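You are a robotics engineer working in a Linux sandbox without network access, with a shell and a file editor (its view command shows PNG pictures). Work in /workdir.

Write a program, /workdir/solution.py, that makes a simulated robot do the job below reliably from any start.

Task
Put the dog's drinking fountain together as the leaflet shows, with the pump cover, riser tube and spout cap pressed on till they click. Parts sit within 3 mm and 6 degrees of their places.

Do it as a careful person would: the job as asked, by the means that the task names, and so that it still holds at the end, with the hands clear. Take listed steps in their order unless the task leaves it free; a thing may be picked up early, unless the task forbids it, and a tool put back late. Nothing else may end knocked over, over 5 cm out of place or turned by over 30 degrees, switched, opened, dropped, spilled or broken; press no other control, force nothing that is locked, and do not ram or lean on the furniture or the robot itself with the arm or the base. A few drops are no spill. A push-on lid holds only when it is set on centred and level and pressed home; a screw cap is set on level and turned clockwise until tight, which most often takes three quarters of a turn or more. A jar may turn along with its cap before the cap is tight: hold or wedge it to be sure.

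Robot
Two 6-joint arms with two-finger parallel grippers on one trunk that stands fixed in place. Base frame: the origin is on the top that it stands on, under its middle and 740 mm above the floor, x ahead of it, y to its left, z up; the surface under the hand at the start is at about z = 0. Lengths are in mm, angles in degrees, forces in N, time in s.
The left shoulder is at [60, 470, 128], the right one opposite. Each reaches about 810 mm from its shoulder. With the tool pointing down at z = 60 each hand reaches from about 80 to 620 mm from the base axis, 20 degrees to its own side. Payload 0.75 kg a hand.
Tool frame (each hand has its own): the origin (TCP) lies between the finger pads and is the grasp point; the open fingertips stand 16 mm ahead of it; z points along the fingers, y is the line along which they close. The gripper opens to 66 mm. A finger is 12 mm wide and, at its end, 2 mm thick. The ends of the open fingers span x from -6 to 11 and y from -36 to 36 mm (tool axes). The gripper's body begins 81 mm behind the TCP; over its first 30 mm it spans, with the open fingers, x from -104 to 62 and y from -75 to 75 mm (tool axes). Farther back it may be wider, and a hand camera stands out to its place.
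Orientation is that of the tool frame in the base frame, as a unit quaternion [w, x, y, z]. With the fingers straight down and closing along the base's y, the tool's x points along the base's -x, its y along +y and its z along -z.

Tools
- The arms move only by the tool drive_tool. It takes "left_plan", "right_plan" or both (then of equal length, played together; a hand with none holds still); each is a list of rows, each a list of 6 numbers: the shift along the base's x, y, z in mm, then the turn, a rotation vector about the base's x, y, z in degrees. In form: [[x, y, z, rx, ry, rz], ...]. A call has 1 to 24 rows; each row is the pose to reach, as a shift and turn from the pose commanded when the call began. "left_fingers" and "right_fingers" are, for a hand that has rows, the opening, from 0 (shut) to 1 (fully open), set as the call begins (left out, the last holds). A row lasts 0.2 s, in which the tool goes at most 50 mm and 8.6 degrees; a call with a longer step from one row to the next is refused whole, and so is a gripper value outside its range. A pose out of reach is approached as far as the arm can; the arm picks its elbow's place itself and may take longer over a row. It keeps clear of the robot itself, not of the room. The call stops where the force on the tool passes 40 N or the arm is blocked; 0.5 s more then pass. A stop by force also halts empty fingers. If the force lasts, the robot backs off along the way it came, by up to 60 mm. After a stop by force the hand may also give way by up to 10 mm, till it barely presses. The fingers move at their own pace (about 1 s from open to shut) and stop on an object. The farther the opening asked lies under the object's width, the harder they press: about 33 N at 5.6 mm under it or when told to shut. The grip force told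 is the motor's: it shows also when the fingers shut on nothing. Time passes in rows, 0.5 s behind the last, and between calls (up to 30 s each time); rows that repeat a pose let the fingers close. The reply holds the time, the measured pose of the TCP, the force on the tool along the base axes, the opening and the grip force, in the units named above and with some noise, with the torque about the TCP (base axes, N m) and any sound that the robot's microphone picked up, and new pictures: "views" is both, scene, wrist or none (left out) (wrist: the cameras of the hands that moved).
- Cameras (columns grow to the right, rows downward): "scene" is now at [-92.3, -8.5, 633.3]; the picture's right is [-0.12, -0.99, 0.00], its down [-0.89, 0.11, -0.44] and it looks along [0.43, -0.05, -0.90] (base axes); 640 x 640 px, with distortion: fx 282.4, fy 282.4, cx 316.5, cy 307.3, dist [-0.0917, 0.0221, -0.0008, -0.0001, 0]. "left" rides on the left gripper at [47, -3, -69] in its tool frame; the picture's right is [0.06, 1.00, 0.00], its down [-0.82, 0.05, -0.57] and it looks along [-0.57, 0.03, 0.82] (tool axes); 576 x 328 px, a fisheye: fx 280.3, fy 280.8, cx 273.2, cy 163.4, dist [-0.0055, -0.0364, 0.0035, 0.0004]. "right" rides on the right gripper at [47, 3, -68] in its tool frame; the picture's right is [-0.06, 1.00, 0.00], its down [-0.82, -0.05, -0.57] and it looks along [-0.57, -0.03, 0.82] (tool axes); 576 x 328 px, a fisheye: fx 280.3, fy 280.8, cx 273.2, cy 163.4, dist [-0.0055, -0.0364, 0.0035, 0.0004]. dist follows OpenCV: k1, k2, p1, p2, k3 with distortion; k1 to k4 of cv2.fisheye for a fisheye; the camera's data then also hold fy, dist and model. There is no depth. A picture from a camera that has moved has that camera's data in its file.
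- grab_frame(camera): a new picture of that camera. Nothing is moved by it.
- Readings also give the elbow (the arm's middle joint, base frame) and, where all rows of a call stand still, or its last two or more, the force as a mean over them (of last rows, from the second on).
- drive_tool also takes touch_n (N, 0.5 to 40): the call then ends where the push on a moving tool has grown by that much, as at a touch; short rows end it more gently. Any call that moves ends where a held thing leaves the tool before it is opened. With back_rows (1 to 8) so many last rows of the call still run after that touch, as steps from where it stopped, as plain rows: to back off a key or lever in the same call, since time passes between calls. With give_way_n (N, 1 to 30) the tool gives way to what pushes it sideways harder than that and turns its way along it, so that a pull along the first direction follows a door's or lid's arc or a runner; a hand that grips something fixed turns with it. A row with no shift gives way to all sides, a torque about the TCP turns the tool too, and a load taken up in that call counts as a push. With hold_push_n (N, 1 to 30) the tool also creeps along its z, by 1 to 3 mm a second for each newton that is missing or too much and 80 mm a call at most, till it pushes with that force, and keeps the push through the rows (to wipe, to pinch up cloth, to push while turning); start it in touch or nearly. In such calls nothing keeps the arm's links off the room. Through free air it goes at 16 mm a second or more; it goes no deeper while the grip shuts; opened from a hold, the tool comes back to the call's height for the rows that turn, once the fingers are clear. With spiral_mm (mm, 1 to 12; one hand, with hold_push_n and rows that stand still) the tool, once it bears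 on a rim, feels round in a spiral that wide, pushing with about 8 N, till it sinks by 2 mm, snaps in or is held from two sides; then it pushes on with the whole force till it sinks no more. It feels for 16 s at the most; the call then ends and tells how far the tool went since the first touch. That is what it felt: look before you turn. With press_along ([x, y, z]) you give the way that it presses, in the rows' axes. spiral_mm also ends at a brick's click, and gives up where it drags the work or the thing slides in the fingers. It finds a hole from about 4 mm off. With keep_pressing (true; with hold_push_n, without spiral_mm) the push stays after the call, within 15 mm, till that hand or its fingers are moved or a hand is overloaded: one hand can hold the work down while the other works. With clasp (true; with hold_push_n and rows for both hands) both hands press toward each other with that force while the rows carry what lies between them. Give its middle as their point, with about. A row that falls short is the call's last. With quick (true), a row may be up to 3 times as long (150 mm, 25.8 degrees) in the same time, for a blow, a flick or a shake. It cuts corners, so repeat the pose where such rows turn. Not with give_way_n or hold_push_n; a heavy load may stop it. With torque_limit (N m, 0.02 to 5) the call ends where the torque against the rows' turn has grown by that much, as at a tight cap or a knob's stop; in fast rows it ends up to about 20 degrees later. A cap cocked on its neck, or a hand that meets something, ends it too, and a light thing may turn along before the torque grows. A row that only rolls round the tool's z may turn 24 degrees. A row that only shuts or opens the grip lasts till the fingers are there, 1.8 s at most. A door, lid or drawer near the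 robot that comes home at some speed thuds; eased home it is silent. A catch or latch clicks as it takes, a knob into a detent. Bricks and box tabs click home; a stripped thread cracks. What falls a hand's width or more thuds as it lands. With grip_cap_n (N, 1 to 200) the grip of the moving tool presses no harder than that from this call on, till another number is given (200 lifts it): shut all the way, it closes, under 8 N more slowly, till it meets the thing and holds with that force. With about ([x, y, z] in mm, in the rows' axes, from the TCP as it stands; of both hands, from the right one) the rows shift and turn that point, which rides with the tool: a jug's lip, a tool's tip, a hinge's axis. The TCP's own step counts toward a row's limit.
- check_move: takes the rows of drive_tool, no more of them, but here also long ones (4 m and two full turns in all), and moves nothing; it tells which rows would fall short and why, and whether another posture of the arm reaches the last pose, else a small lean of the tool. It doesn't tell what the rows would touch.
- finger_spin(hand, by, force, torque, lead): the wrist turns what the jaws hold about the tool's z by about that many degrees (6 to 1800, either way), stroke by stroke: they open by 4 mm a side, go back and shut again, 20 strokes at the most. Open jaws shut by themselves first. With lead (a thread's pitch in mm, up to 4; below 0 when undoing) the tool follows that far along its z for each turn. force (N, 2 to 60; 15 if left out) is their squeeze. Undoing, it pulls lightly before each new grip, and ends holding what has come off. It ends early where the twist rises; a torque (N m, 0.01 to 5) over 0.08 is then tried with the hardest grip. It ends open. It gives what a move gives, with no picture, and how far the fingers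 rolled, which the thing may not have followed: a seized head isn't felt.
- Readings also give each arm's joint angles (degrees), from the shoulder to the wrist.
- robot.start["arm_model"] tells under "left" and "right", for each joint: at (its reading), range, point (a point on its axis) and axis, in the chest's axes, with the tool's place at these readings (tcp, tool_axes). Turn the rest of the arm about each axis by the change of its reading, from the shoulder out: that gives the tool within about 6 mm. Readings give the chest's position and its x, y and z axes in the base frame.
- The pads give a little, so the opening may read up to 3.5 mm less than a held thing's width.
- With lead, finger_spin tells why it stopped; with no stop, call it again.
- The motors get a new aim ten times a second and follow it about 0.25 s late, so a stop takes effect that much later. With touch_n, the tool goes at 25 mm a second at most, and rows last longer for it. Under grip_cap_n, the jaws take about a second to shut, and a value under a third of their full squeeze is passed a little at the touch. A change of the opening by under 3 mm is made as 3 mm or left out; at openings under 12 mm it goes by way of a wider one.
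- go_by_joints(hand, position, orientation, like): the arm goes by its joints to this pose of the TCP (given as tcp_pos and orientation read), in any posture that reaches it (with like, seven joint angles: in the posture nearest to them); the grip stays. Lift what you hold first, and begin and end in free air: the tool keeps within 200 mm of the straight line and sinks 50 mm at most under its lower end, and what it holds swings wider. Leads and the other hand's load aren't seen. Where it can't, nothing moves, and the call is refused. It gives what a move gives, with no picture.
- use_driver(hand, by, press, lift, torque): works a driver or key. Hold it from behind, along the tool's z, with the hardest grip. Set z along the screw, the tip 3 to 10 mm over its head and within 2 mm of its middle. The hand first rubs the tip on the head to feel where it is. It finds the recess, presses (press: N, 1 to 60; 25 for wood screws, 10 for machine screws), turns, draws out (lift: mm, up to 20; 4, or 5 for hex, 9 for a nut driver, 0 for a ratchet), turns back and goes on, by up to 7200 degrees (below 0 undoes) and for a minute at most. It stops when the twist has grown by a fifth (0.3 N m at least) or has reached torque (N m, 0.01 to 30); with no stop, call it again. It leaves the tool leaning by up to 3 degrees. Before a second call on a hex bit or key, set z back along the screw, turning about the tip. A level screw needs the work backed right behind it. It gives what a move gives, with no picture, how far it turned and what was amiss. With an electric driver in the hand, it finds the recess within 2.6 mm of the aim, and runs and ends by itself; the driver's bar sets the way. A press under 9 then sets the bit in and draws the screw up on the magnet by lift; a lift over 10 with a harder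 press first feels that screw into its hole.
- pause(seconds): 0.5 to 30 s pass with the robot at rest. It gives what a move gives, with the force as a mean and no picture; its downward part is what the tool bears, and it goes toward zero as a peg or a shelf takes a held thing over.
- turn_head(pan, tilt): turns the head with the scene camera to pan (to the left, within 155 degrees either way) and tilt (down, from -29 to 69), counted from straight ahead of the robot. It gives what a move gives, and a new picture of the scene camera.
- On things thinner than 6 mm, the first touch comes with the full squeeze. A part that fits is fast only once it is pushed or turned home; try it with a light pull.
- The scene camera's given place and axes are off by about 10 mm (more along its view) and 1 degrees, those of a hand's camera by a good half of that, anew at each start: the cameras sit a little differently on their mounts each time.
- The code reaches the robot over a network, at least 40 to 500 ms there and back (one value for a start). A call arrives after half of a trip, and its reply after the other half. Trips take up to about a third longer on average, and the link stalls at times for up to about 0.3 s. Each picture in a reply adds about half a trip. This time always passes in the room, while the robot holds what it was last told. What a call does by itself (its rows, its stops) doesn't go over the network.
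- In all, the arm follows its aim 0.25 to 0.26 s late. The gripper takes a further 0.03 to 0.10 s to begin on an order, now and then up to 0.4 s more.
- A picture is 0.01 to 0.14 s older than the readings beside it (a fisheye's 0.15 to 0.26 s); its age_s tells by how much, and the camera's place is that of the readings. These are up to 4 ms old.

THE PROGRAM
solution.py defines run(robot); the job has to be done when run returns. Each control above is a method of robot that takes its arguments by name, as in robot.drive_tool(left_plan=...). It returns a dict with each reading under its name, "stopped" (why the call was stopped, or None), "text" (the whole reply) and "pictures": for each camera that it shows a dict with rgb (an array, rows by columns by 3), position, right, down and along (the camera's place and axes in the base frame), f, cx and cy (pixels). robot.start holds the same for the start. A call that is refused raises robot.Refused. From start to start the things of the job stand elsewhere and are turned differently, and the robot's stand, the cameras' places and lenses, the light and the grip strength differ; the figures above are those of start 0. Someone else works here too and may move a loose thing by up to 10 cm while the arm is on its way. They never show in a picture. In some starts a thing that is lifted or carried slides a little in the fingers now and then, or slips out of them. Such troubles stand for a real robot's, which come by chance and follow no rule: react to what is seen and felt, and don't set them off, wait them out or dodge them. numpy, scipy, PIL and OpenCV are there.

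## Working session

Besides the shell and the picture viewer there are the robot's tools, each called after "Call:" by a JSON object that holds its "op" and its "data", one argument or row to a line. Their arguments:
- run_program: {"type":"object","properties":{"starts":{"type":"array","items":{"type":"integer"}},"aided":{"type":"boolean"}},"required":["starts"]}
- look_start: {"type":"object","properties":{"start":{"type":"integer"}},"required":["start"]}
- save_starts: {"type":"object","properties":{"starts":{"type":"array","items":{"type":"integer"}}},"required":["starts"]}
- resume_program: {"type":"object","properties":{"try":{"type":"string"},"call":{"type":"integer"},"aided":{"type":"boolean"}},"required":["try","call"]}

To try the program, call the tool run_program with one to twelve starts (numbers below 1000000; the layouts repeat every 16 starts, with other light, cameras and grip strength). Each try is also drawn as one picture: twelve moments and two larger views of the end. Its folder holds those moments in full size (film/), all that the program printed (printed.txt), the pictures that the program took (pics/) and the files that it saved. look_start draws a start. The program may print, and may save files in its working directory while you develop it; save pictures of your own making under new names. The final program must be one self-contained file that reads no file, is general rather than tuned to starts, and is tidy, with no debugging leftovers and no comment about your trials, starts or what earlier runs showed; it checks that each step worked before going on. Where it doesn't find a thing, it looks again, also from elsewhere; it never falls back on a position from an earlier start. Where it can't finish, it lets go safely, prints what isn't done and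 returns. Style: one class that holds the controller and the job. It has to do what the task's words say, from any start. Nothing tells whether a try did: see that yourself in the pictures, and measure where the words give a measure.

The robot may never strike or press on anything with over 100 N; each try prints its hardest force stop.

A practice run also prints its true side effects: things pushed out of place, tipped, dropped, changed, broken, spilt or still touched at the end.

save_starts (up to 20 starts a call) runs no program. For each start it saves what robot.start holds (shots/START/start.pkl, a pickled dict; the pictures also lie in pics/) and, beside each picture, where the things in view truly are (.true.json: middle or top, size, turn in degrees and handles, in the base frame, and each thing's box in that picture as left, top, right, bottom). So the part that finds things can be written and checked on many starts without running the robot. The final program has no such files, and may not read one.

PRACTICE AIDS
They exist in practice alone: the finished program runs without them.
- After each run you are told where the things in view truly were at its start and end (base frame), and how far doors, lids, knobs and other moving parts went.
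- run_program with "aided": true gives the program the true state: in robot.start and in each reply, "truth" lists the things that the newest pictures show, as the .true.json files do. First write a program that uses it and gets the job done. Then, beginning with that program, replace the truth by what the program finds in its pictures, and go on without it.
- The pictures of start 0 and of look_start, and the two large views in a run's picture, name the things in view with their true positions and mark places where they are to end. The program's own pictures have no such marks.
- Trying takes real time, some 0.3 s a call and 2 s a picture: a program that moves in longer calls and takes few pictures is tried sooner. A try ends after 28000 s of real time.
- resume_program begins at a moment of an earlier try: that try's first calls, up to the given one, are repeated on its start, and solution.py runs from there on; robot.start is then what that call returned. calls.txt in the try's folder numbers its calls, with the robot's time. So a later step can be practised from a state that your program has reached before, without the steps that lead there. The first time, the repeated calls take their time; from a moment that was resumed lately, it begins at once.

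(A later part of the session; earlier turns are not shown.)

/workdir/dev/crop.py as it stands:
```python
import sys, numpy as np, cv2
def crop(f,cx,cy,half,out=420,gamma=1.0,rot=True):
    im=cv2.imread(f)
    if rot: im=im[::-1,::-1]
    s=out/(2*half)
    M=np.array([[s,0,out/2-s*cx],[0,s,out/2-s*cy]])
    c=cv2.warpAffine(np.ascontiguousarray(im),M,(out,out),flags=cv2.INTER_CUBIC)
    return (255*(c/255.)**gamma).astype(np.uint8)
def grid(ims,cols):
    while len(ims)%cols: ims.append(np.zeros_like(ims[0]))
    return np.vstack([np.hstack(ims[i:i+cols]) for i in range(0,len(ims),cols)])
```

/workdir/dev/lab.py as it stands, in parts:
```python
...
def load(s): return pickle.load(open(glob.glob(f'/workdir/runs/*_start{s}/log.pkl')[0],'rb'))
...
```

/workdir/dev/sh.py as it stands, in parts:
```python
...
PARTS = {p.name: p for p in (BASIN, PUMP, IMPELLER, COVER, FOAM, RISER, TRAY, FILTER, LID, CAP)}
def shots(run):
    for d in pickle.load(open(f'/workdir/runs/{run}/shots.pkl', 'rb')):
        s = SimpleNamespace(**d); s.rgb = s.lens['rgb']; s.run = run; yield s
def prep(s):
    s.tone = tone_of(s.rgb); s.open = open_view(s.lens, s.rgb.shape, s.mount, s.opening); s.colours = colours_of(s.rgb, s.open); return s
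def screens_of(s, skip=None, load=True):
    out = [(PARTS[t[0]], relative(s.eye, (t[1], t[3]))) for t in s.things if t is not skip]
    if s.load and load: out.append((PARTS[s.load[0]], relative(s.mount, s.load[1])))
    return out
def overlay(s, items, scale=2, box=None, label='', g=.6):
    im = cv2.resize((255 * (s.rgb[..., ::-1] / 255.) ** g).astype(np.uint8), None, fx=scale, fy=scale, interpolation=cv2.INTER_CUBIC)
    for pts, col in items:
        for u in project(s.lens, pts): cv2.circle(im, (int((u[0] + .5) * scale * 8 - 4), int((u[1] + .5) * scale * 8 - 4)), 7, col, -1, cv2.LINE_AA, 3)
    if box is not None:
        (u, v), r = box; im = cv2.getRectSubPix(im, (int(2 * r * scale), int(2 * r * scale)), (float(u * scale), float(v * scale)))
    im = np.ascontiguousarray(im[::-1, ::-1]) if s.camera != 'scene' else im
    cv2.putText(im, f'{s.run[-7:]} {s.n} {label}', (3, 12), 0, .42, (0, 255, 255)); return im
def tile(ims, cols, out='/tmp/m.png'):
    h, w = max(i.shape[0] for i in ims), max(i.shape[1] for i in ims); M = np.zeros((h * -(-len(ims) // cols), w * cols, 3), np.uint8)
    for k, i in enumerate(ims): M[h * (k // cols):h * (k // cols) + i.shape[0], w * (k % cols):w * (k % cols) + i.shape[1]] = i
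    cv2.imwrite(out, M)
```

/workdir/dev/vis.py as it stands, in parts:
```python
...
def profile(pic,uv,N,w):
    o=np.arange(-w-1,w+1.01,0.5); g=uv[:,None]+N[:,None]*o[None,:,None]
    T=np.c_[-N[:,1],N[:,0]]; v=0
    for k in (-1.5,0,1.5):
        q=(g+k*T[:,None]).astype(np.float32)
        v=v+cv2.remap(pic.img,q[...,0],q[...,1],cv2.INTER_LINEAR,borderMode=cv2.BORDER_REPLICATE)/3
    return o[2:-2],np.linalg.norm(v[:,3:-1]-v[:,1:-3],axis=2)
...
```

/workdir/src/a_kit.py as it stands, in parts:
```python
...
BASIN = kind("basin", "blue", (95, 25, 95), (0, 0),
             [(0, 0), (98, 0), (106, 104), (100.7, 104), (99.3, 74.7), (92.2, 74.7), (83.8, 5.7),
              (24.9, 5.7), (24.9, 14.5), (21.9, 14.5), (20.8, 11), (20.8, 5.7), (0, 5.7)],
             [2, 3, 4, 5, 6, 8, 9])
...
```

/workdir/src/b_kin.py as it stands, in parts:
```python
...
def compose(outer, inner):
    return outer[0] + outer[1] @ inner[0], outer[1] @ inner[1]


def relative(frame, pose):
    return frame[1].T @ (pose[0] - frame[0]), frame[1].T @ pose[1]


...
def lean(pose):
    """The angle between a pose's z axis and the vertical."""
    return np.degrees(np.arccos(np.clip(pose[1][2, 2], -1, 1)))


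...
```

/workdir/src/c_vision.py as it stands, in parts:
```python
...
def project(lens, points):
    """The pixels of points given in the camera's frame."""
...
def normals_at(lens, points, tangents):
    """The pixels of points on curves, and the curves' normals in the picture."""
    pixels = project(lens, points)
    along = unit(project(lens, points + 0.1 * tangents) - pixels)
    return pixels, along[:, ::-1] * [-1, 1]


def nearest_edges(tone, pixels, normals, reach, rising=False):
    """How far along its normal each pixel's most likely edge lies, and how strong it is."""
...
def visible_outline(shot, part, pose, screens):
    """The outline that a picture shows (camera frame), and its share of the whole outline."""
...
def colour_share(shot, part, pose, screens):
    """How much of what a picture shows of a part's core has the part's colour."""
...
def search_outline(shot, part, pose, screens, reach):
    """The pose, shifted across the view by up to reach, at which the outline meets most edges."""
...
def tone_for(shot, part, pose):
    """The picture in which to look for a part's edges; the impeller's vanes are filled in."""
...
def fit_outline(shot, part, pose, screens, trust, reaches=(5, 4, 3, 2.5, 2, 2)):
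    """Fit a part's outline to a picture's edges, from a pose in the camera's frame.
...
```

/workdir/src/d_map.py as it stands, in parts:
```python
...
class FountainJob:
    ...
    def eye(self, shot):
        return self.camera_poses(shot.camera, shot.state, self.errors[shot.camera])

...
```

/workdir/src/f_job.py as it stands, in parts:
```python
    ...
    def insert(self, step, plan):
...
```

View /tmp/m.png

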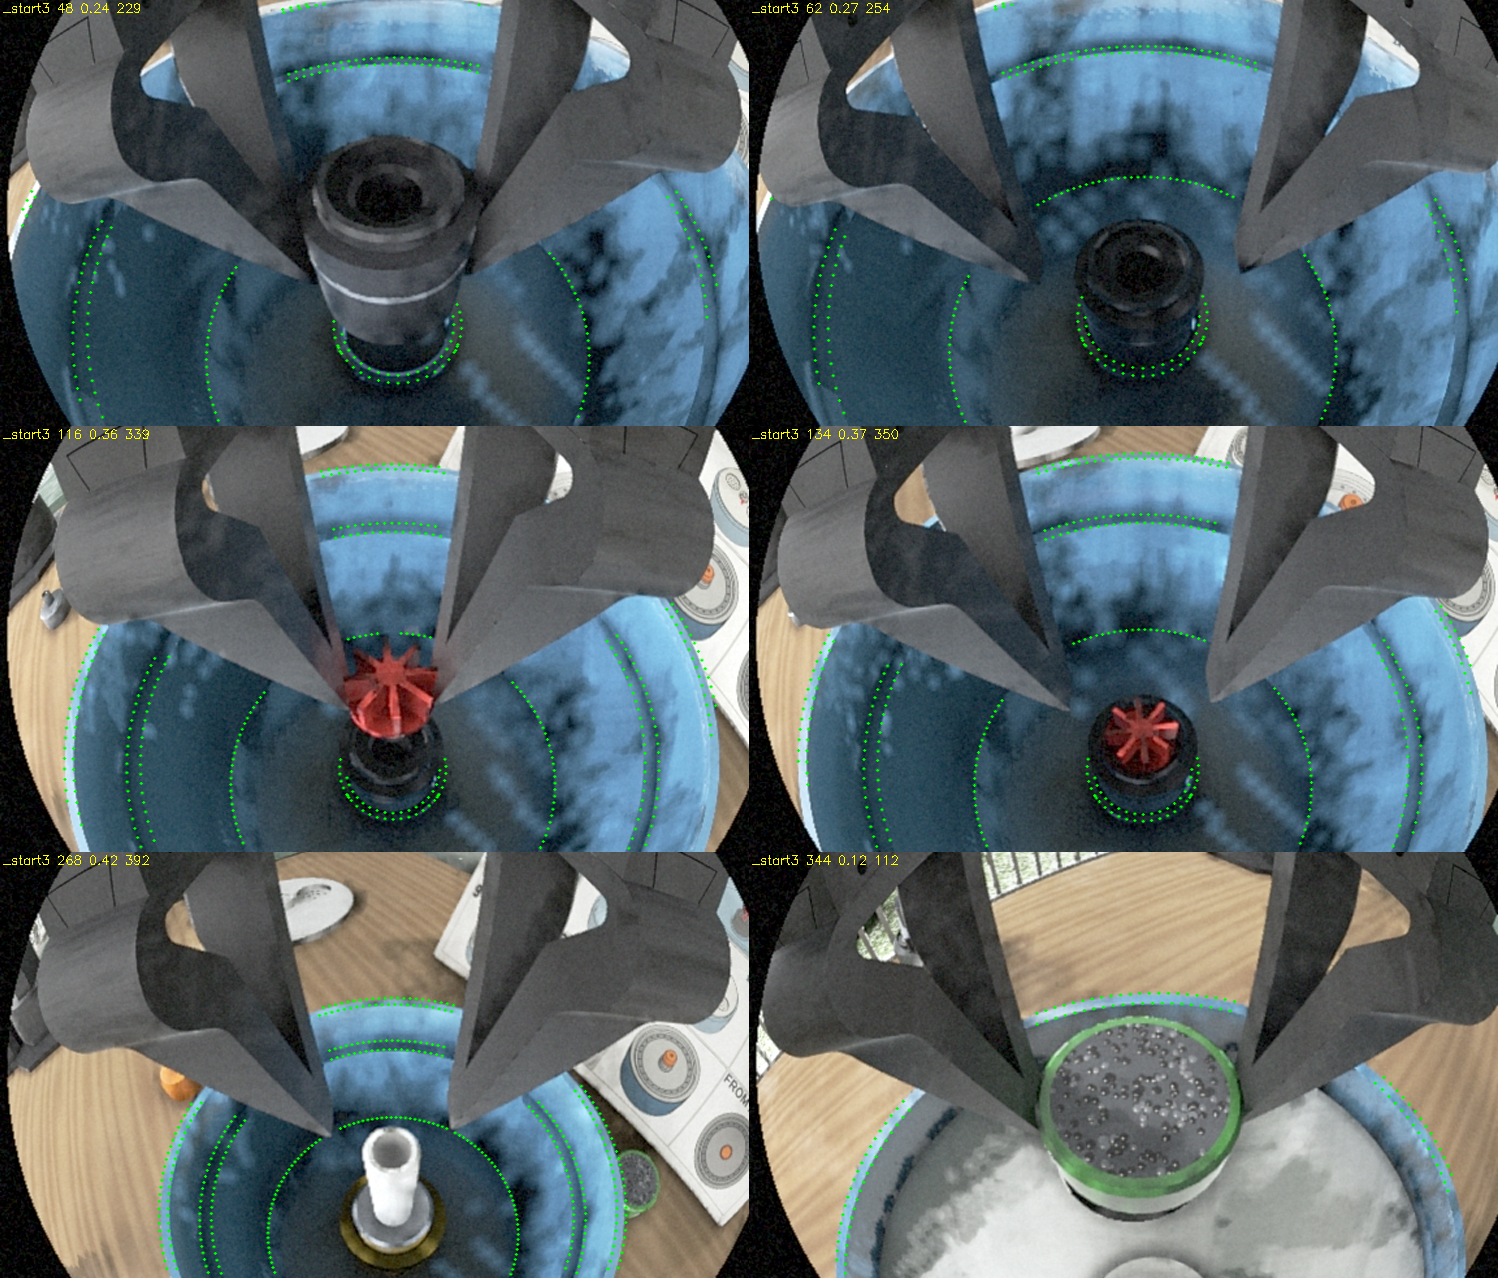

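```bash
cd /workdir; cat >> dev/sh.py <<'E'
TRUE = dict(zip(PARTS, ('fountain basin', 'fountain pump', 'pump impeller', 'pump cover', 'foam sleeve', 'riser tube', 'filter tray', 'carbon filter', 'steel lid', 'spout cap')))
RUNS = ['012_start8', '013_start3', '013_start13', '013_start0', '013_start6']
def sight(s, part, pose, screens, reach=5.0, doubt=0.7):
    pose = search_outline(s, part, relative(s.eye, pose), screens, reach)
    spread = np.diag([reach ** 2] * 3 + [doubt ** 2] * 2)
    spread[:3, :3] -= np.outer(s.eye[1][2], s.eye[1][2]) * max(reach ** 2 - (3 * doubt) ** 2, 0)
    return fit_outline(s, part, pose, screens, np.linalg.inv(spread), (8, 6, 5, 4, 3, 2.5, 2, 2) if doubt > 2 else (4, 3, 2.5, 2, 2))
E
cat > /tmp/a.py <<'E'
import sys; sys.path.insert(0,'/workdir/dev')
from sh import *
for run in RUNS[:4]:
  for s in shots(run):
    b=[t for t in s.things if t[0]=='basin']
    if not b or s.camera=='scene' or np.linalg.norm(s.eye[0][:2]-b[0][1][:2])>130: continue
    prep(s); b=b[0]; sc=screens_of(s,b)
    pts,_,share=visible_outline(s,BASIN,relative(s.eye,(b[1],b[3])),sc)
    if len(pts)<30: print(run,s.n,'few',len(pts), s.load and s.load[0]); continue
    f=sight(s,BASIN,(b[1],b[3]),sc)
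    p=compose(s.eye,f.pose); sd=np.sqrt(np.diag(np.linalg.inv(f.root.T@f.root)))
    print(run[-7:],s.n,s.camera[0],len(pts),f'sup {f.support:.2f} col {colour_share(s,BASIN,f.pose,sc):.2f}',(p[0]-b[1]).round(1),f'{lean(p):.1f}',sd[:3].round(1),s.load and s.load[0])
E
python3 /tmp/a.py
```

```text
_start8 55 r 221 sup 0.75 col 1.00 [-0.  -0.1 -0.6] 0.2 [0.2 0.2 0.4] pump
_start8 67 r 122 sup 0.74 col 1.00 [-0.1  0.  -0.1] 0.2 [0.2 0.2 0.3] pump
_start8 70 r 323 sup 0.80 col 1.00 [-0.4 -0.1 -0.3] 0.2 [0.2 0.2 0.4] None
_start8 148 r 362 sup 0.88 col 1.00 [-0.1 -0.3 -0.8] 0.3 [0.2 0.3 0.6] impeller
_start8 168 r 194 sup 0.73 col 1.00 [-0.1 -0.1 -0.3] 0.3 [0.2 0.2 0.4] impeller
_start8 171 r 354 sup 0.78 col 1.00 [-0.2 -0.1 -0.3] 0.2 [0.2 0.3 0.5] None
_start8 201 l 340 sup 0.87 col 1.00 [-0.5  0.1 -1.2] 0.3 [0.2 0.3 0.4] pump cover
_start8 226 l 192 sup 0.72 col 0.97 [-0.   0.1  0.2] 0.3 [0.2 0.2 0.4] pump cover
_start8 229 l 420 sup 0.82 col 1.00 [-0.  -0.2 -0.3] 0.3 [0.2 0.3 0.5] None
_start8 255 l 403 sup 0.82 col 1.00 [ 0.   0.1 -0.8] 0.2 [0.2 0.3 0.5] foam sleeve
_start8 282 l 159 sup 0.68 col 1.00 [ 0.1 -0.1  0.6] 0.1 [0.2 0.2 0.3] foam sleeve
_start8 285 l 353 sup 0.82 col 1.00 [ 0.2 -0.4 -0.2] 0.3 [0.2 0.3 0.5] None
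_start8 317 r 324 sup 0.89 col 1.00 [-0.1 -0.4 -1.2] 0.1 [0.3 0.4 0.8] riser tube
_start8 344 r 296 sup 0.89 col 1.00 [ 0.1  0.2 -0.4] 0.1 [0.2 0.3 0.6] riser tube
_start8 347 r 402 sup 0.91 col 1.00 [ 0.3 -0.3 -1.2] 0.2 [0.3 0.5 0.8] None
012_start8 376 few 0 filter tray
_start8 401 l 109 sup 0.86 col 0.00 [ 0.2 -0.4 -0.5] 0.3 [0.3 0.5 0.7] filter tray
_start8 404 l 173 sup 0.93 col 0.44 [ 0.3 -0.7 -0.7] 0.3 [0.2 0.4 0.6] None
_start8 435 r 116 sup 1.00 col 0.47 [-0.8 -1.3 -0.5] 0.3 [0.2 0.4 0.5] carbon filter
_start8 451 r 83 sup 1.00 col 0.50 [-0.4 -0.6 -0.1] 0.1 [0.5 0.5 0.5] carbon filter
_start8 454 r 149 sup 0.98 col 0.53 [-0.9 -0.8 -1. ] 0.3 [0.3 0.5 0.6] None
_start8 488 r 210 sup 0.72 col 0.40 [-0.4  0.9 -1.5] 0.7 [0.3 0.3 0.9] carbon filter
_start8 506 r 120 sup 0.84 col 0.20 [-0.3 -0.3 -1.4] 0.6 [0.3 1.1 0.7] carbon filter
_start8 509 r 219 sup 0.73 col 0.36 [-0.4  0.6 -1. ] 0.4 [0.3 0.3 0.9] None
012_start8 536 few 0 steel lid
012_start8 568 few 0 steel lid
012_start8 571 few 0 None
012_start8 643 few 0 spout cap
012_start8 670 few 0 spout cap
012_start8 673 few 0 None
_start3 48 r 229 sup 0.79 col 0.97 [-0.6  0.4 -0.3] 0.2 [0.2 0.2 0.4] pump
_start3 62 r 254 sup 0.70 col 0.98 [0.1 1.  0.1] 0.2 [0.2 0.2 0.4] None
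_start3 116 r 339 sup 0.80 col 1.00 [-0.1  0.7 -0.4] 0.2 [0.2 0.3 0.5] impeller
_start3 134 r 350 sup 0.80 col 1.00 [ 0.1 -0.2  0.1] 0.3 [0.2 0.3 0.5] None
_start3 157 l 317 sup 0.71 col 1.00 [-0.1  0.5 -2.1] 0.2 [0.2 0.3 0.5] pump cover
_start3 176 l 402 sup 0.74 col 1.00 [-0.1 -0.3 -0.4] 0.3 [0.2 0.3 0.5] None
_start3 195 l 369 sup 0.75 col 1.00 [ 0.1 -0.7 -0.5] 0.3 [0.2 0.3 0.5] foam sleeve
_start3 221 l 296 sup 0.72 col 0.85 [ 0.2 -0.3  0.2] 0.2 [0.2 0.3 0.4] None
_start3 247 r 309 sup 0.93 col 1.00 [-0.2 -0.2 -0.6] 0.2 [0.3 0.4 0.7] riser tube
_start3 268 r 392 sup 0.91 col 0.98 [ 0.1  0.2 -1.3] 0.2 [0.3 0.5 0.8] None
013_start3 290 few 0 filter tray
_start3 318 l 155 sup 0.94 col 0.33 [-0.1  0.2 -0.9] 0.2 [0.2 0.5 0.6] None
_start3 344 r 112 sup 0.98 col 0.21 [-0.5 -0.6 -0.3] 0.1 [0.2 0.4 0.5] carbon filter
_start3 360 r 138 sup 0.99 col 0.26 [-0.6 -0.6 -0.5] 0.1 [0.3 0.5 0.6] None
_start3 381 r 95 sup 0.97 col 0.50 [ 0.   0.1 -0.7] 0.4 [0.2 0.5 0.6] carbon filter
_start3 398 r 137 sup 0.96 col 0.56 [-0.1 -0.4 -0.7] 0.4 [0.2 0.5 0.6] None
013_start3 419 few 0 steel lid
013_start3 441 few 0 None
013_start3 495 few 0 spout cap
013_start3 513 few 0 None
start13 50 l 196 sup 0.63 col 1.00 [-0.2 -1.  -1.1] 0.3 [0.2 0.2 0.4] pump
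start13 63 l 314 sup 0.59 col 0.93 [-0.5 -1.1 -0.9] 0.4 [0.2 0.2 0.4] None
start13 116 r 211 sup 0.63 col 1.00 [-0.1 -0.1  0.2] 0.2 [0.2 0.3 0.4] impeller
start13 133 r 270 sup 0.69 col 1.00 [ 0.3 -0.4  0.2] 0.3 [0.2 0.3 0.4] None
start13 156 l 361 sup 0.61 col 1.00 [ 0.5 -0.2 -0.5] 0.2 [0.2 0.3 0.5] pump cover
start13 176 l 436 sup 0.64 col 0.98 [ 0.  -0.3 -0.1] 0.2 [0.2 0.3 0.5] None
start13 197 l 414 sup 0.59 col 0.98 [ 0.4 -0.5 -0.7] 0.2 [0.2 0.3 0.5] foam sleeve
start13 222 l 335 sup 0.67 col 0.84 [ 0.2 -0.4  0. ] 0.3 [0.2 0.3 0.4] None
start13 252 r 220 sup 0.85 col 0.87 [-0.1 -0.2 -0.5] 0.4 [0.2 0.4 0.6] riser tube
start13 274 r 363 sup 0.88 col 0.94 [ 0.1  0.3 -0.7] 0.3 [0.2 0.4 0.7] None
013_start13 295 few 0 filter tray
start13 320 l 169 sup 0.84 col 0.35 [ 0.4 -0.  -0.6] 0.4 [0.2 0.4 0.6] None
start13 341 l 258 sup 0.73 col 0.15 [-1.8 -0.7 -0.8] 0.3 [0.3 0.3 0.8] carbon filter
start13 360 l 253 sup 0.82 col 0.07 [-0.8 -0.2 -0.8] 0.1 [0.3 0.3 0.8] None
start13 414 r 185 sup 0.87 col 0.22 [ 0.8  0.9 -1.3] 0.0 [0.2 0.3 0.7] carbon filter
start13 428 r 202 sup 0.88 col 0.18 [ 0.7  1.  -1. ] 0.1 [0.2 0.3 0.7] None
013_start13 448 few 0 steel lid
013_start13 468 few 0 None
013_start13 520 few 0 spout cap
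013_start13 541 few 0 None
013_start0 35 few 0 None
013_start0 39 few 0 None
013_start0 42 few 0 pump
_start0 79 r 177 sup 0.28 col 0.93 [ 0.4 -1.1  0. ] 0.3 [0.2 0.3 0.4] pump
_start0 95 r 265 sup 0.20 col 0.85 [-0.2  0.4  0.8] 0.8 [0.2 0.3 0.4] None
_start0 118 l 324 sup 0.21 col 0.90 [ 2.   0.6 -1.3] 0.5 [0.2 0.4 0.5] impeller
_start0 137 l 369 sup 0.22 col 0.89 [ 1.9 -0.1  0.3] 0.2 [0.2 0.4 0.6] None
_start0 157 r 249 sup 0.26 col 0.88 [-0.   0.6 -0.8] 0.9 [0.3 0.3 0.5] pump cover
_start0 174 r 368 sup 0.27 col 0.89 [-3.2 -1.1 -1.2] 0.9 [0.3 0.3 0.6] None
_start0 197 l 341 sup 0.23 col 0.79 [ 2.  -2.4  1.8] 0.4 [0.3 0.4 0.6] foam sleeve
_start0 217 l 359 sup 0.22 col 0.88 [-0.8 -0.7 -0.7] 0.8 [0.5 0.5 0.6] None
_start0 243 r 288 sup 0.22 col 0.94 [-2.4 -0.7 -0.8] 0.1 [0.3 0.6 0.8] riser tube
_start0 261 r 364 sup 0.21 col 0.83 [-1.8  2.2 -1.6] 0.8 [0.3 0.5 0.8] None
013_start0 285 few 0 filter tray
013_start0 310 few 0 filter tray
013_start0 334 few 0 filter tray
013_start0 351 few 0 filter tray
013_start0 375 few 0 filter tray
```

```bash
cd /workdir; cat > /tmp/a.py <<'E'
import sys; sys.path.insert(0,'/workdir/dev')
from sh import *
ims=[]
want={'steel lid':(1,140),'riser tube':(2,140),'spout cap':(2,140),'impeller':(2,140)}
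for name,(cnt,r) in want.items():
  for run in RUNS[1:3]:
    k=0
    for s in shots(run):
        if s.load and s.load[0]==name:
            prep(s); part=PARTS[name]; pose=relative(s.mount,s.load[2])
            pts=visible_outline(s,part,pose,[])[0]
            c=project(s.lens,pose[0]+pose[1][:,2]*part.height/2)
            z=1.25 if name=='steel lid' else 1.25 if name=='riser tube' else 2.2
            ims.append(overlay(s,[(pts,(0,255,0))],z*1.5,(c,125/z),name,g=.8)); k+=1
            if k>=2: break
tile(ims,4)
E
python3 /tmp/a.py
```

```text
(no output)
```

View /tmp/m.png

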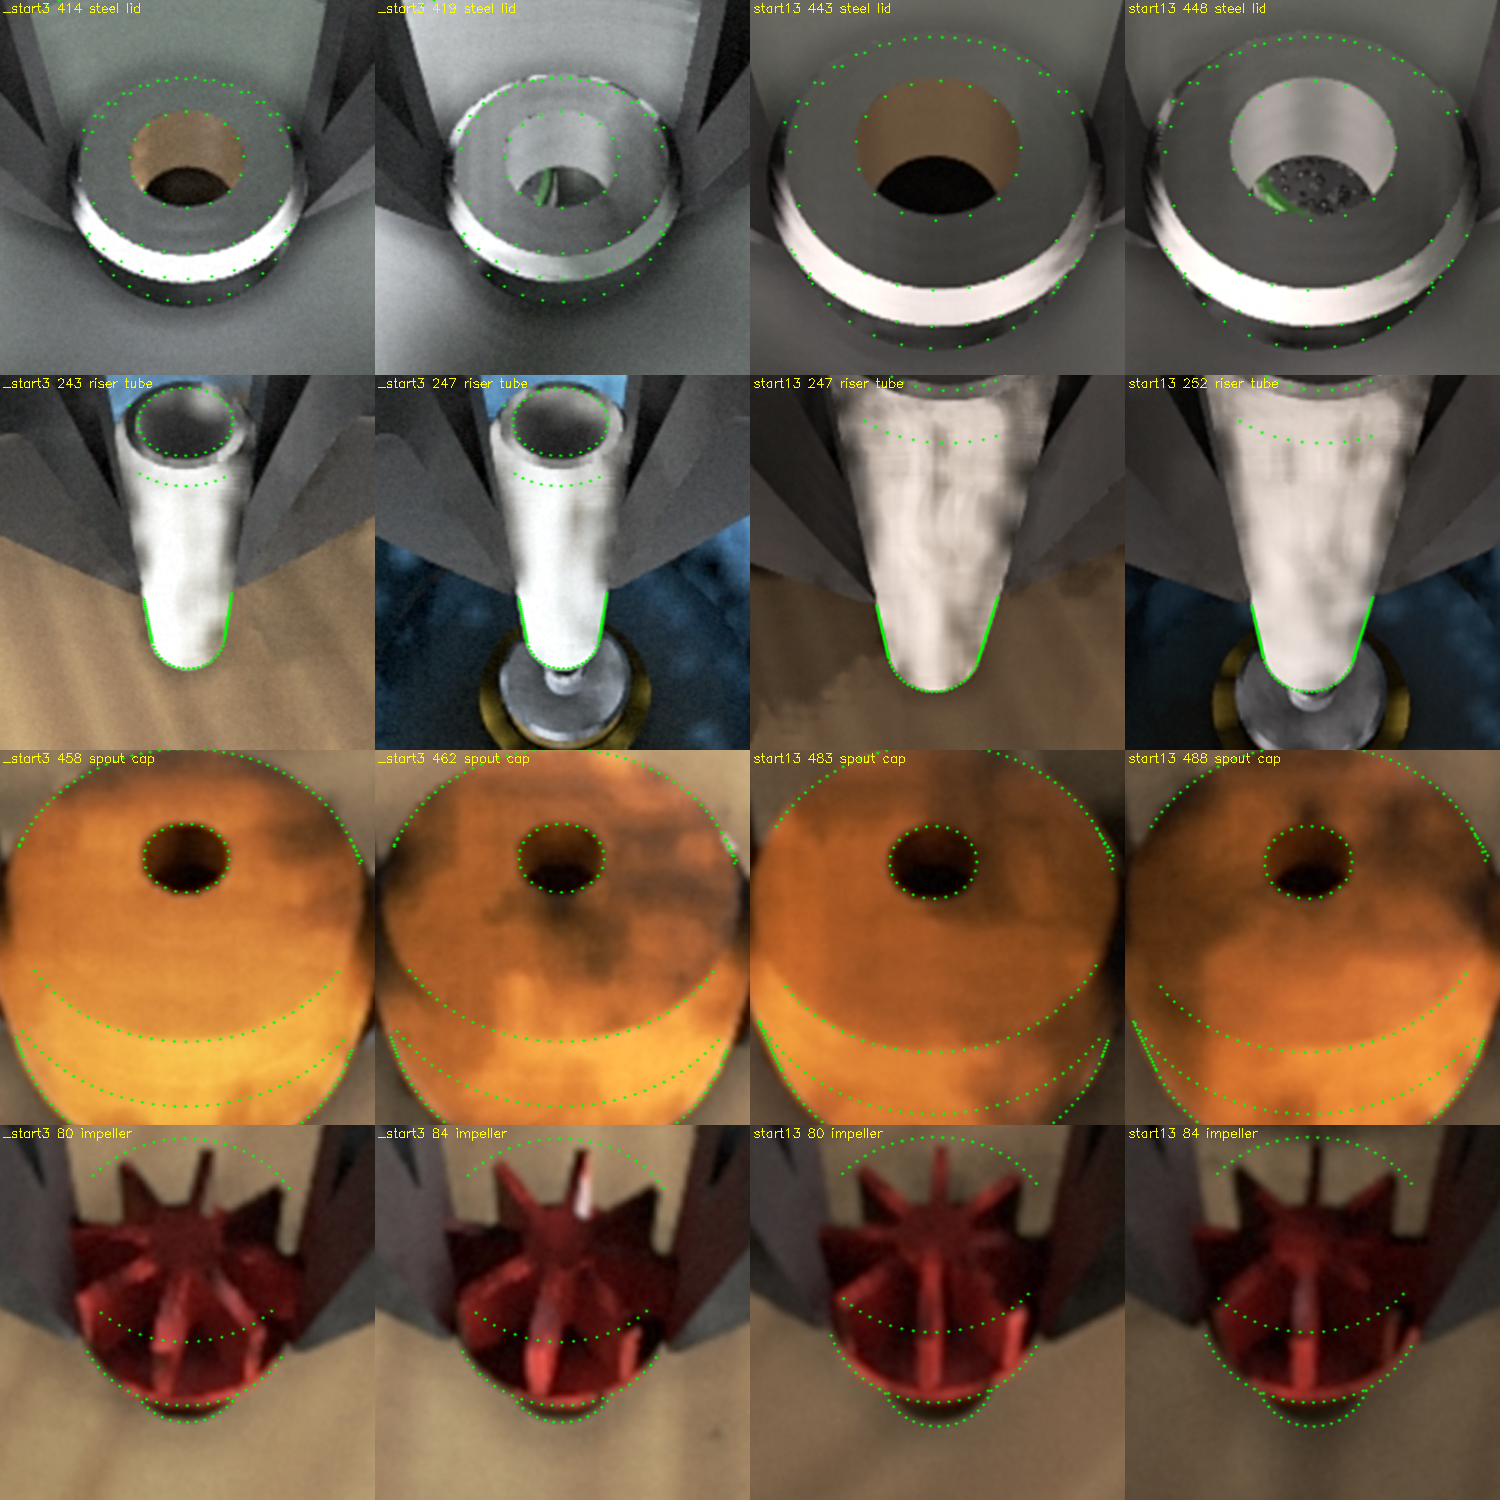

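```bash
cd /workdir; cat > dev/refine.py <<'E'
import sys; sys.path.insert(0,'/workdir/dev')
from sh import *
name=sys.argv[1]; part=PARTS[name]; groups=eval(sys.argv[2]); data=[]
for run in RUNS[:3]:
    for s in shots(run):
        if s.camera=='scene': continue
        for t in s.things:
            if t[0]==name and np.linalg.norm(t[1]-s.eye[0])<(190 if part.radius<50 else 330):
                prep(s); sc=screens_of(s,t); pose=relative(s.eye,(t[1],t[3]))
                if visible_outline(s,part,pose,sc)[2]>.4: data.append((s,pose,sc,'table' if not t[2] else 'seat'))
        if s.load and s.load[0]==name and (len(data)==0 or data[-1][3]!='hand'):
            prep(s); data.append((s,relative(s.mount,s.load[2]),[],'hand'))
print(len(data))
def score(zs=.4):
    out=[]
    for s,pose,sc,k in data:
        sp=np.diag([1.5**2]*3+[.4**2]*2); sp[:3,:3]-=np.outer(s.eye[1][2],s.eye[1][2])*(1.5**2-zs**2) if zs<1.5 else -np.eye(3)*zs**2
        f=fit_outline(s,part,pose,sc,np.linalg.inv(sp)*(30 if zs<1.5 else 1),(4,3,2))
        pts,tan,_=visible_outline(s,part,f.pose,sc); px,nm=normals_at(s.lens,pts,tan); off,st=nearest_edges(tone_for(s,part,f.pose),px,nm,2.5)
        out.append((np.mean(np.exp(-(off/.8)**2)*np.minimum(st/10,1)),f.support,*(s.eye[1]@(f.pose[0]-pose[0]))))
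    return np.array(out)
def report():
    r=score(4)
    for k in ('table','hand','seat'):
        m=np.array([d[3]==k for d in data])
        if m.any(): print(' ',k,m.sum(),'score %.3f sup %.2f'%tuple(r[m,:2].mean(0)),'z',r[m,4].mean().round(2),r[m,4].std().round(2))
report(); best=score()[:,0].mean()
for step in (.6,.6,.3,.3):
    for g in groups:
        for sign in (1,-1):
            while True:
                for i,j in g: part.profile[i,j]+=sign*step
                v=score()[:,0].mean()
                if v>best+.001: best=v
                else:
                    for i,j in g: part.profile[i,j]-=sign*step
                    break
print(name,part.profile.round(1).tolist()); report()
E
(python3 dev/refine.py "steel lid" "[[(9,0),(10,0)],[(9,1)],[(10,1)],[(11,0)],[(11,1),(12,1)],[(12,0),(0,0)],[(8,0)],[(7,0)],[(6,0)],[(5,0)],[(4,1),(5,1)],[(6,1),(7,1),(8,1)]]"; python3 dev/refine.py impeller "[[(4,0)],[(3,0)],[(2,1),(3,1)],[(1,0),(2,0)],[(4,1),(5,1)]]"; python3 dev/refine.py "pump cover" "[[(1,0),(2,0)],[(2,1)],[(3,0)],[(3,1),(4,1)],[(4,0),(5,0)],[(6,0)],[(7,0),(8,0)]]") > /tmp/o1 2>&1 & 
(python3 dev/refine.py "riser tube" "[[(1,0),(2,0)],[(2,1)],[(4,0),(0,0)]]"; python3 dev/refine.py "spout cap" "[[(1,0),(2,0)],[(2,1)],[(3,0)],[(3,1)],[(4,0),(5,0)],[(4,1)]]";  python3 dev/refine.py "filter tray" "[[(3,0),(4,0)],[(5,0),(0,0)],[(1,0),(2,0)],[(2,1),(3,1)],[(4,1),(5,1)]]"; python3 dev/refine.py "carbon filter" "[[(1,0),(2,0)],[(2,1)],[(4,0)],[(3,1),(4,1),(5,1)]]") > /tmp/o2 2>&1; wait; cat /tmp/o1 /tmp/o2
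```

```text
17
  table 6 score 0.525 sup 0.71 z 0.14 0.23
  hand 3 score 0.531 sup 0.67 z -0.14 0.11
  seat 8 score 0.553 sup 0.72 z 0.39 0.64
steel lid [[9.4, 0.0], [99.0, 0.0], [99.0, 3.0], [106.0, 3.0], [106.0, 6.3], [94.0, 6.3], [89.2, 3.0], [82.6, 3.0], [69.7, 3.0], [20.6, 3.2], [20.6, 15.8], [17.6, 20.6], [9.4, 20.6]]
  table 6 score 0.738 sup 0.87 z -0.17 0.26
  hand 3 score 0.717 sup 0.86 z -0.53 0.17
  seat 8 score 0.769 sup 0.90 z 0.04 0.62
27
  table 18 score 0.444 sup 0.60 z -1.66 1.47
  hand 6 score 0.389 sup 0.53 z -2.6 1.15
  seat 3 score 0.387 sup 0.52 z 4.33 2.93
impeller [[0.0, 0.0], [6.1, 0.0], [6.1, 18.3], [12.0, 18.3], [11.8, 30.2], [0.0, 30.2]]
  table 18 score 0.525 sup 0.65 z -0.86 1.38
  hand 6 score 0.463 sup 0.58 z -0.37 1.36
  seat 3 score 0.456 sup 0.60 z 3.89 1.75
21
  table 6 score 0.672 sup 0.83 z -0.5 0.41
  hand 3 score 0.655 sup 0.82 z -0.45 0.49
  seat 12 score 0.603 sup 0.75 z 1.14 1.73
pump cover [[16.3, 0.0], [20.0, 0.0], [20.0, 16.0], [18.0, 18.0], [6.0, 18.0], [6.0, 31.0], [3.8, 32.0], [3.7, 32.0], [3.7, 15.0], [16.3, 15.0]]
  table 6 score 0.701 sup 0.86 z -0.51 0.41
  hand 3 score 0.709 sup 0.87 z -0.23 0.61
  seat 12 score 0.649 sup 0.79 z 0.84 1.66
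26
  table 6 score 0.811 sup 0.89 z 1.72 0.7
  hand 3 score 0.812 sup 0.90 z 1.57 0.27
  seat 17 score 0.652 sup 0.76 z 1.19 1.26
riser tube [[6.0, 0.0], [9.0, 0.0], [9.0, 72.9], [7.5, 74.0], [6.0, 74.0]]
  table 6 score 0.777 sup 0.87 z 1.12 0.76
  hand 3 score 0.718 sup 0.81 z 0.92 0.45
  seat 17 score 0.635 sup 0.75 z 0.72 1.07
27
  table 18 score 0.637 sup 0.80 z 0.8 0.83
  hand 6 score 0.639 sup 0.78 z 0.29 0.33
  seat 3 score 0.485 sup 0.63 z 1.9 1.21
spout cap [[9.2, 0.0], [19.0, 0.0], [19.0, 17.5], [16.0, 23.0], [3.7, 26.0], [3.7, 20.0], [9.2, 20.0]]
  table 18 score 0.663 sup 0.81 z 0.07 0.74
  hand 6 score 0.648 sup 0.79 z -0.09 0.34
  seat 3 score 0.552 sup 0.68 z 1.47 1.66
18
  table 6 score 0.893 sup 0.97 z 0.23 0.25
  hand 3 score 0.892 sup 0.95 z -0.08 0.09
  seat 9 score 0.673 sup 0.81 z 0.03 0.35
filter tray [[9.5, 0.0], [97.0, 0.0], [97.0, 11.0], [16.0, 11.0], [16.0, 24.0], [9.5, 24.0]]
  table 6 score 0.893 sup 0.97 z 0.23 0.25
  hand 3 score 0.892 sup 0.95 z -0.08 0.09
  seat 9 score 0.673 sup 0.81 z 0.03 0.35
35
  table 19 score 0.678 sup 0.85 z 0.15 1.05
  hand 8 score 0.681 sup 0.87 z 0.1 0.36
  seat 8 score 0.376 sup 0.53 z -0.29 1.67
carbon filter [[0.0, 0.0], [26.0, 0.0], [26.0, 16.3], [24.5, 18.0], [21.9, 18.0], [0.0, 18.0]]
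  table 19 score 0.692 sup 0.85 z 0.01 1.05
  hand 8 score 0.701 sup 0.88 z 0.01 0.35
  seat 8 score 0.376 sup 0.54 z -0.42 1.74
```

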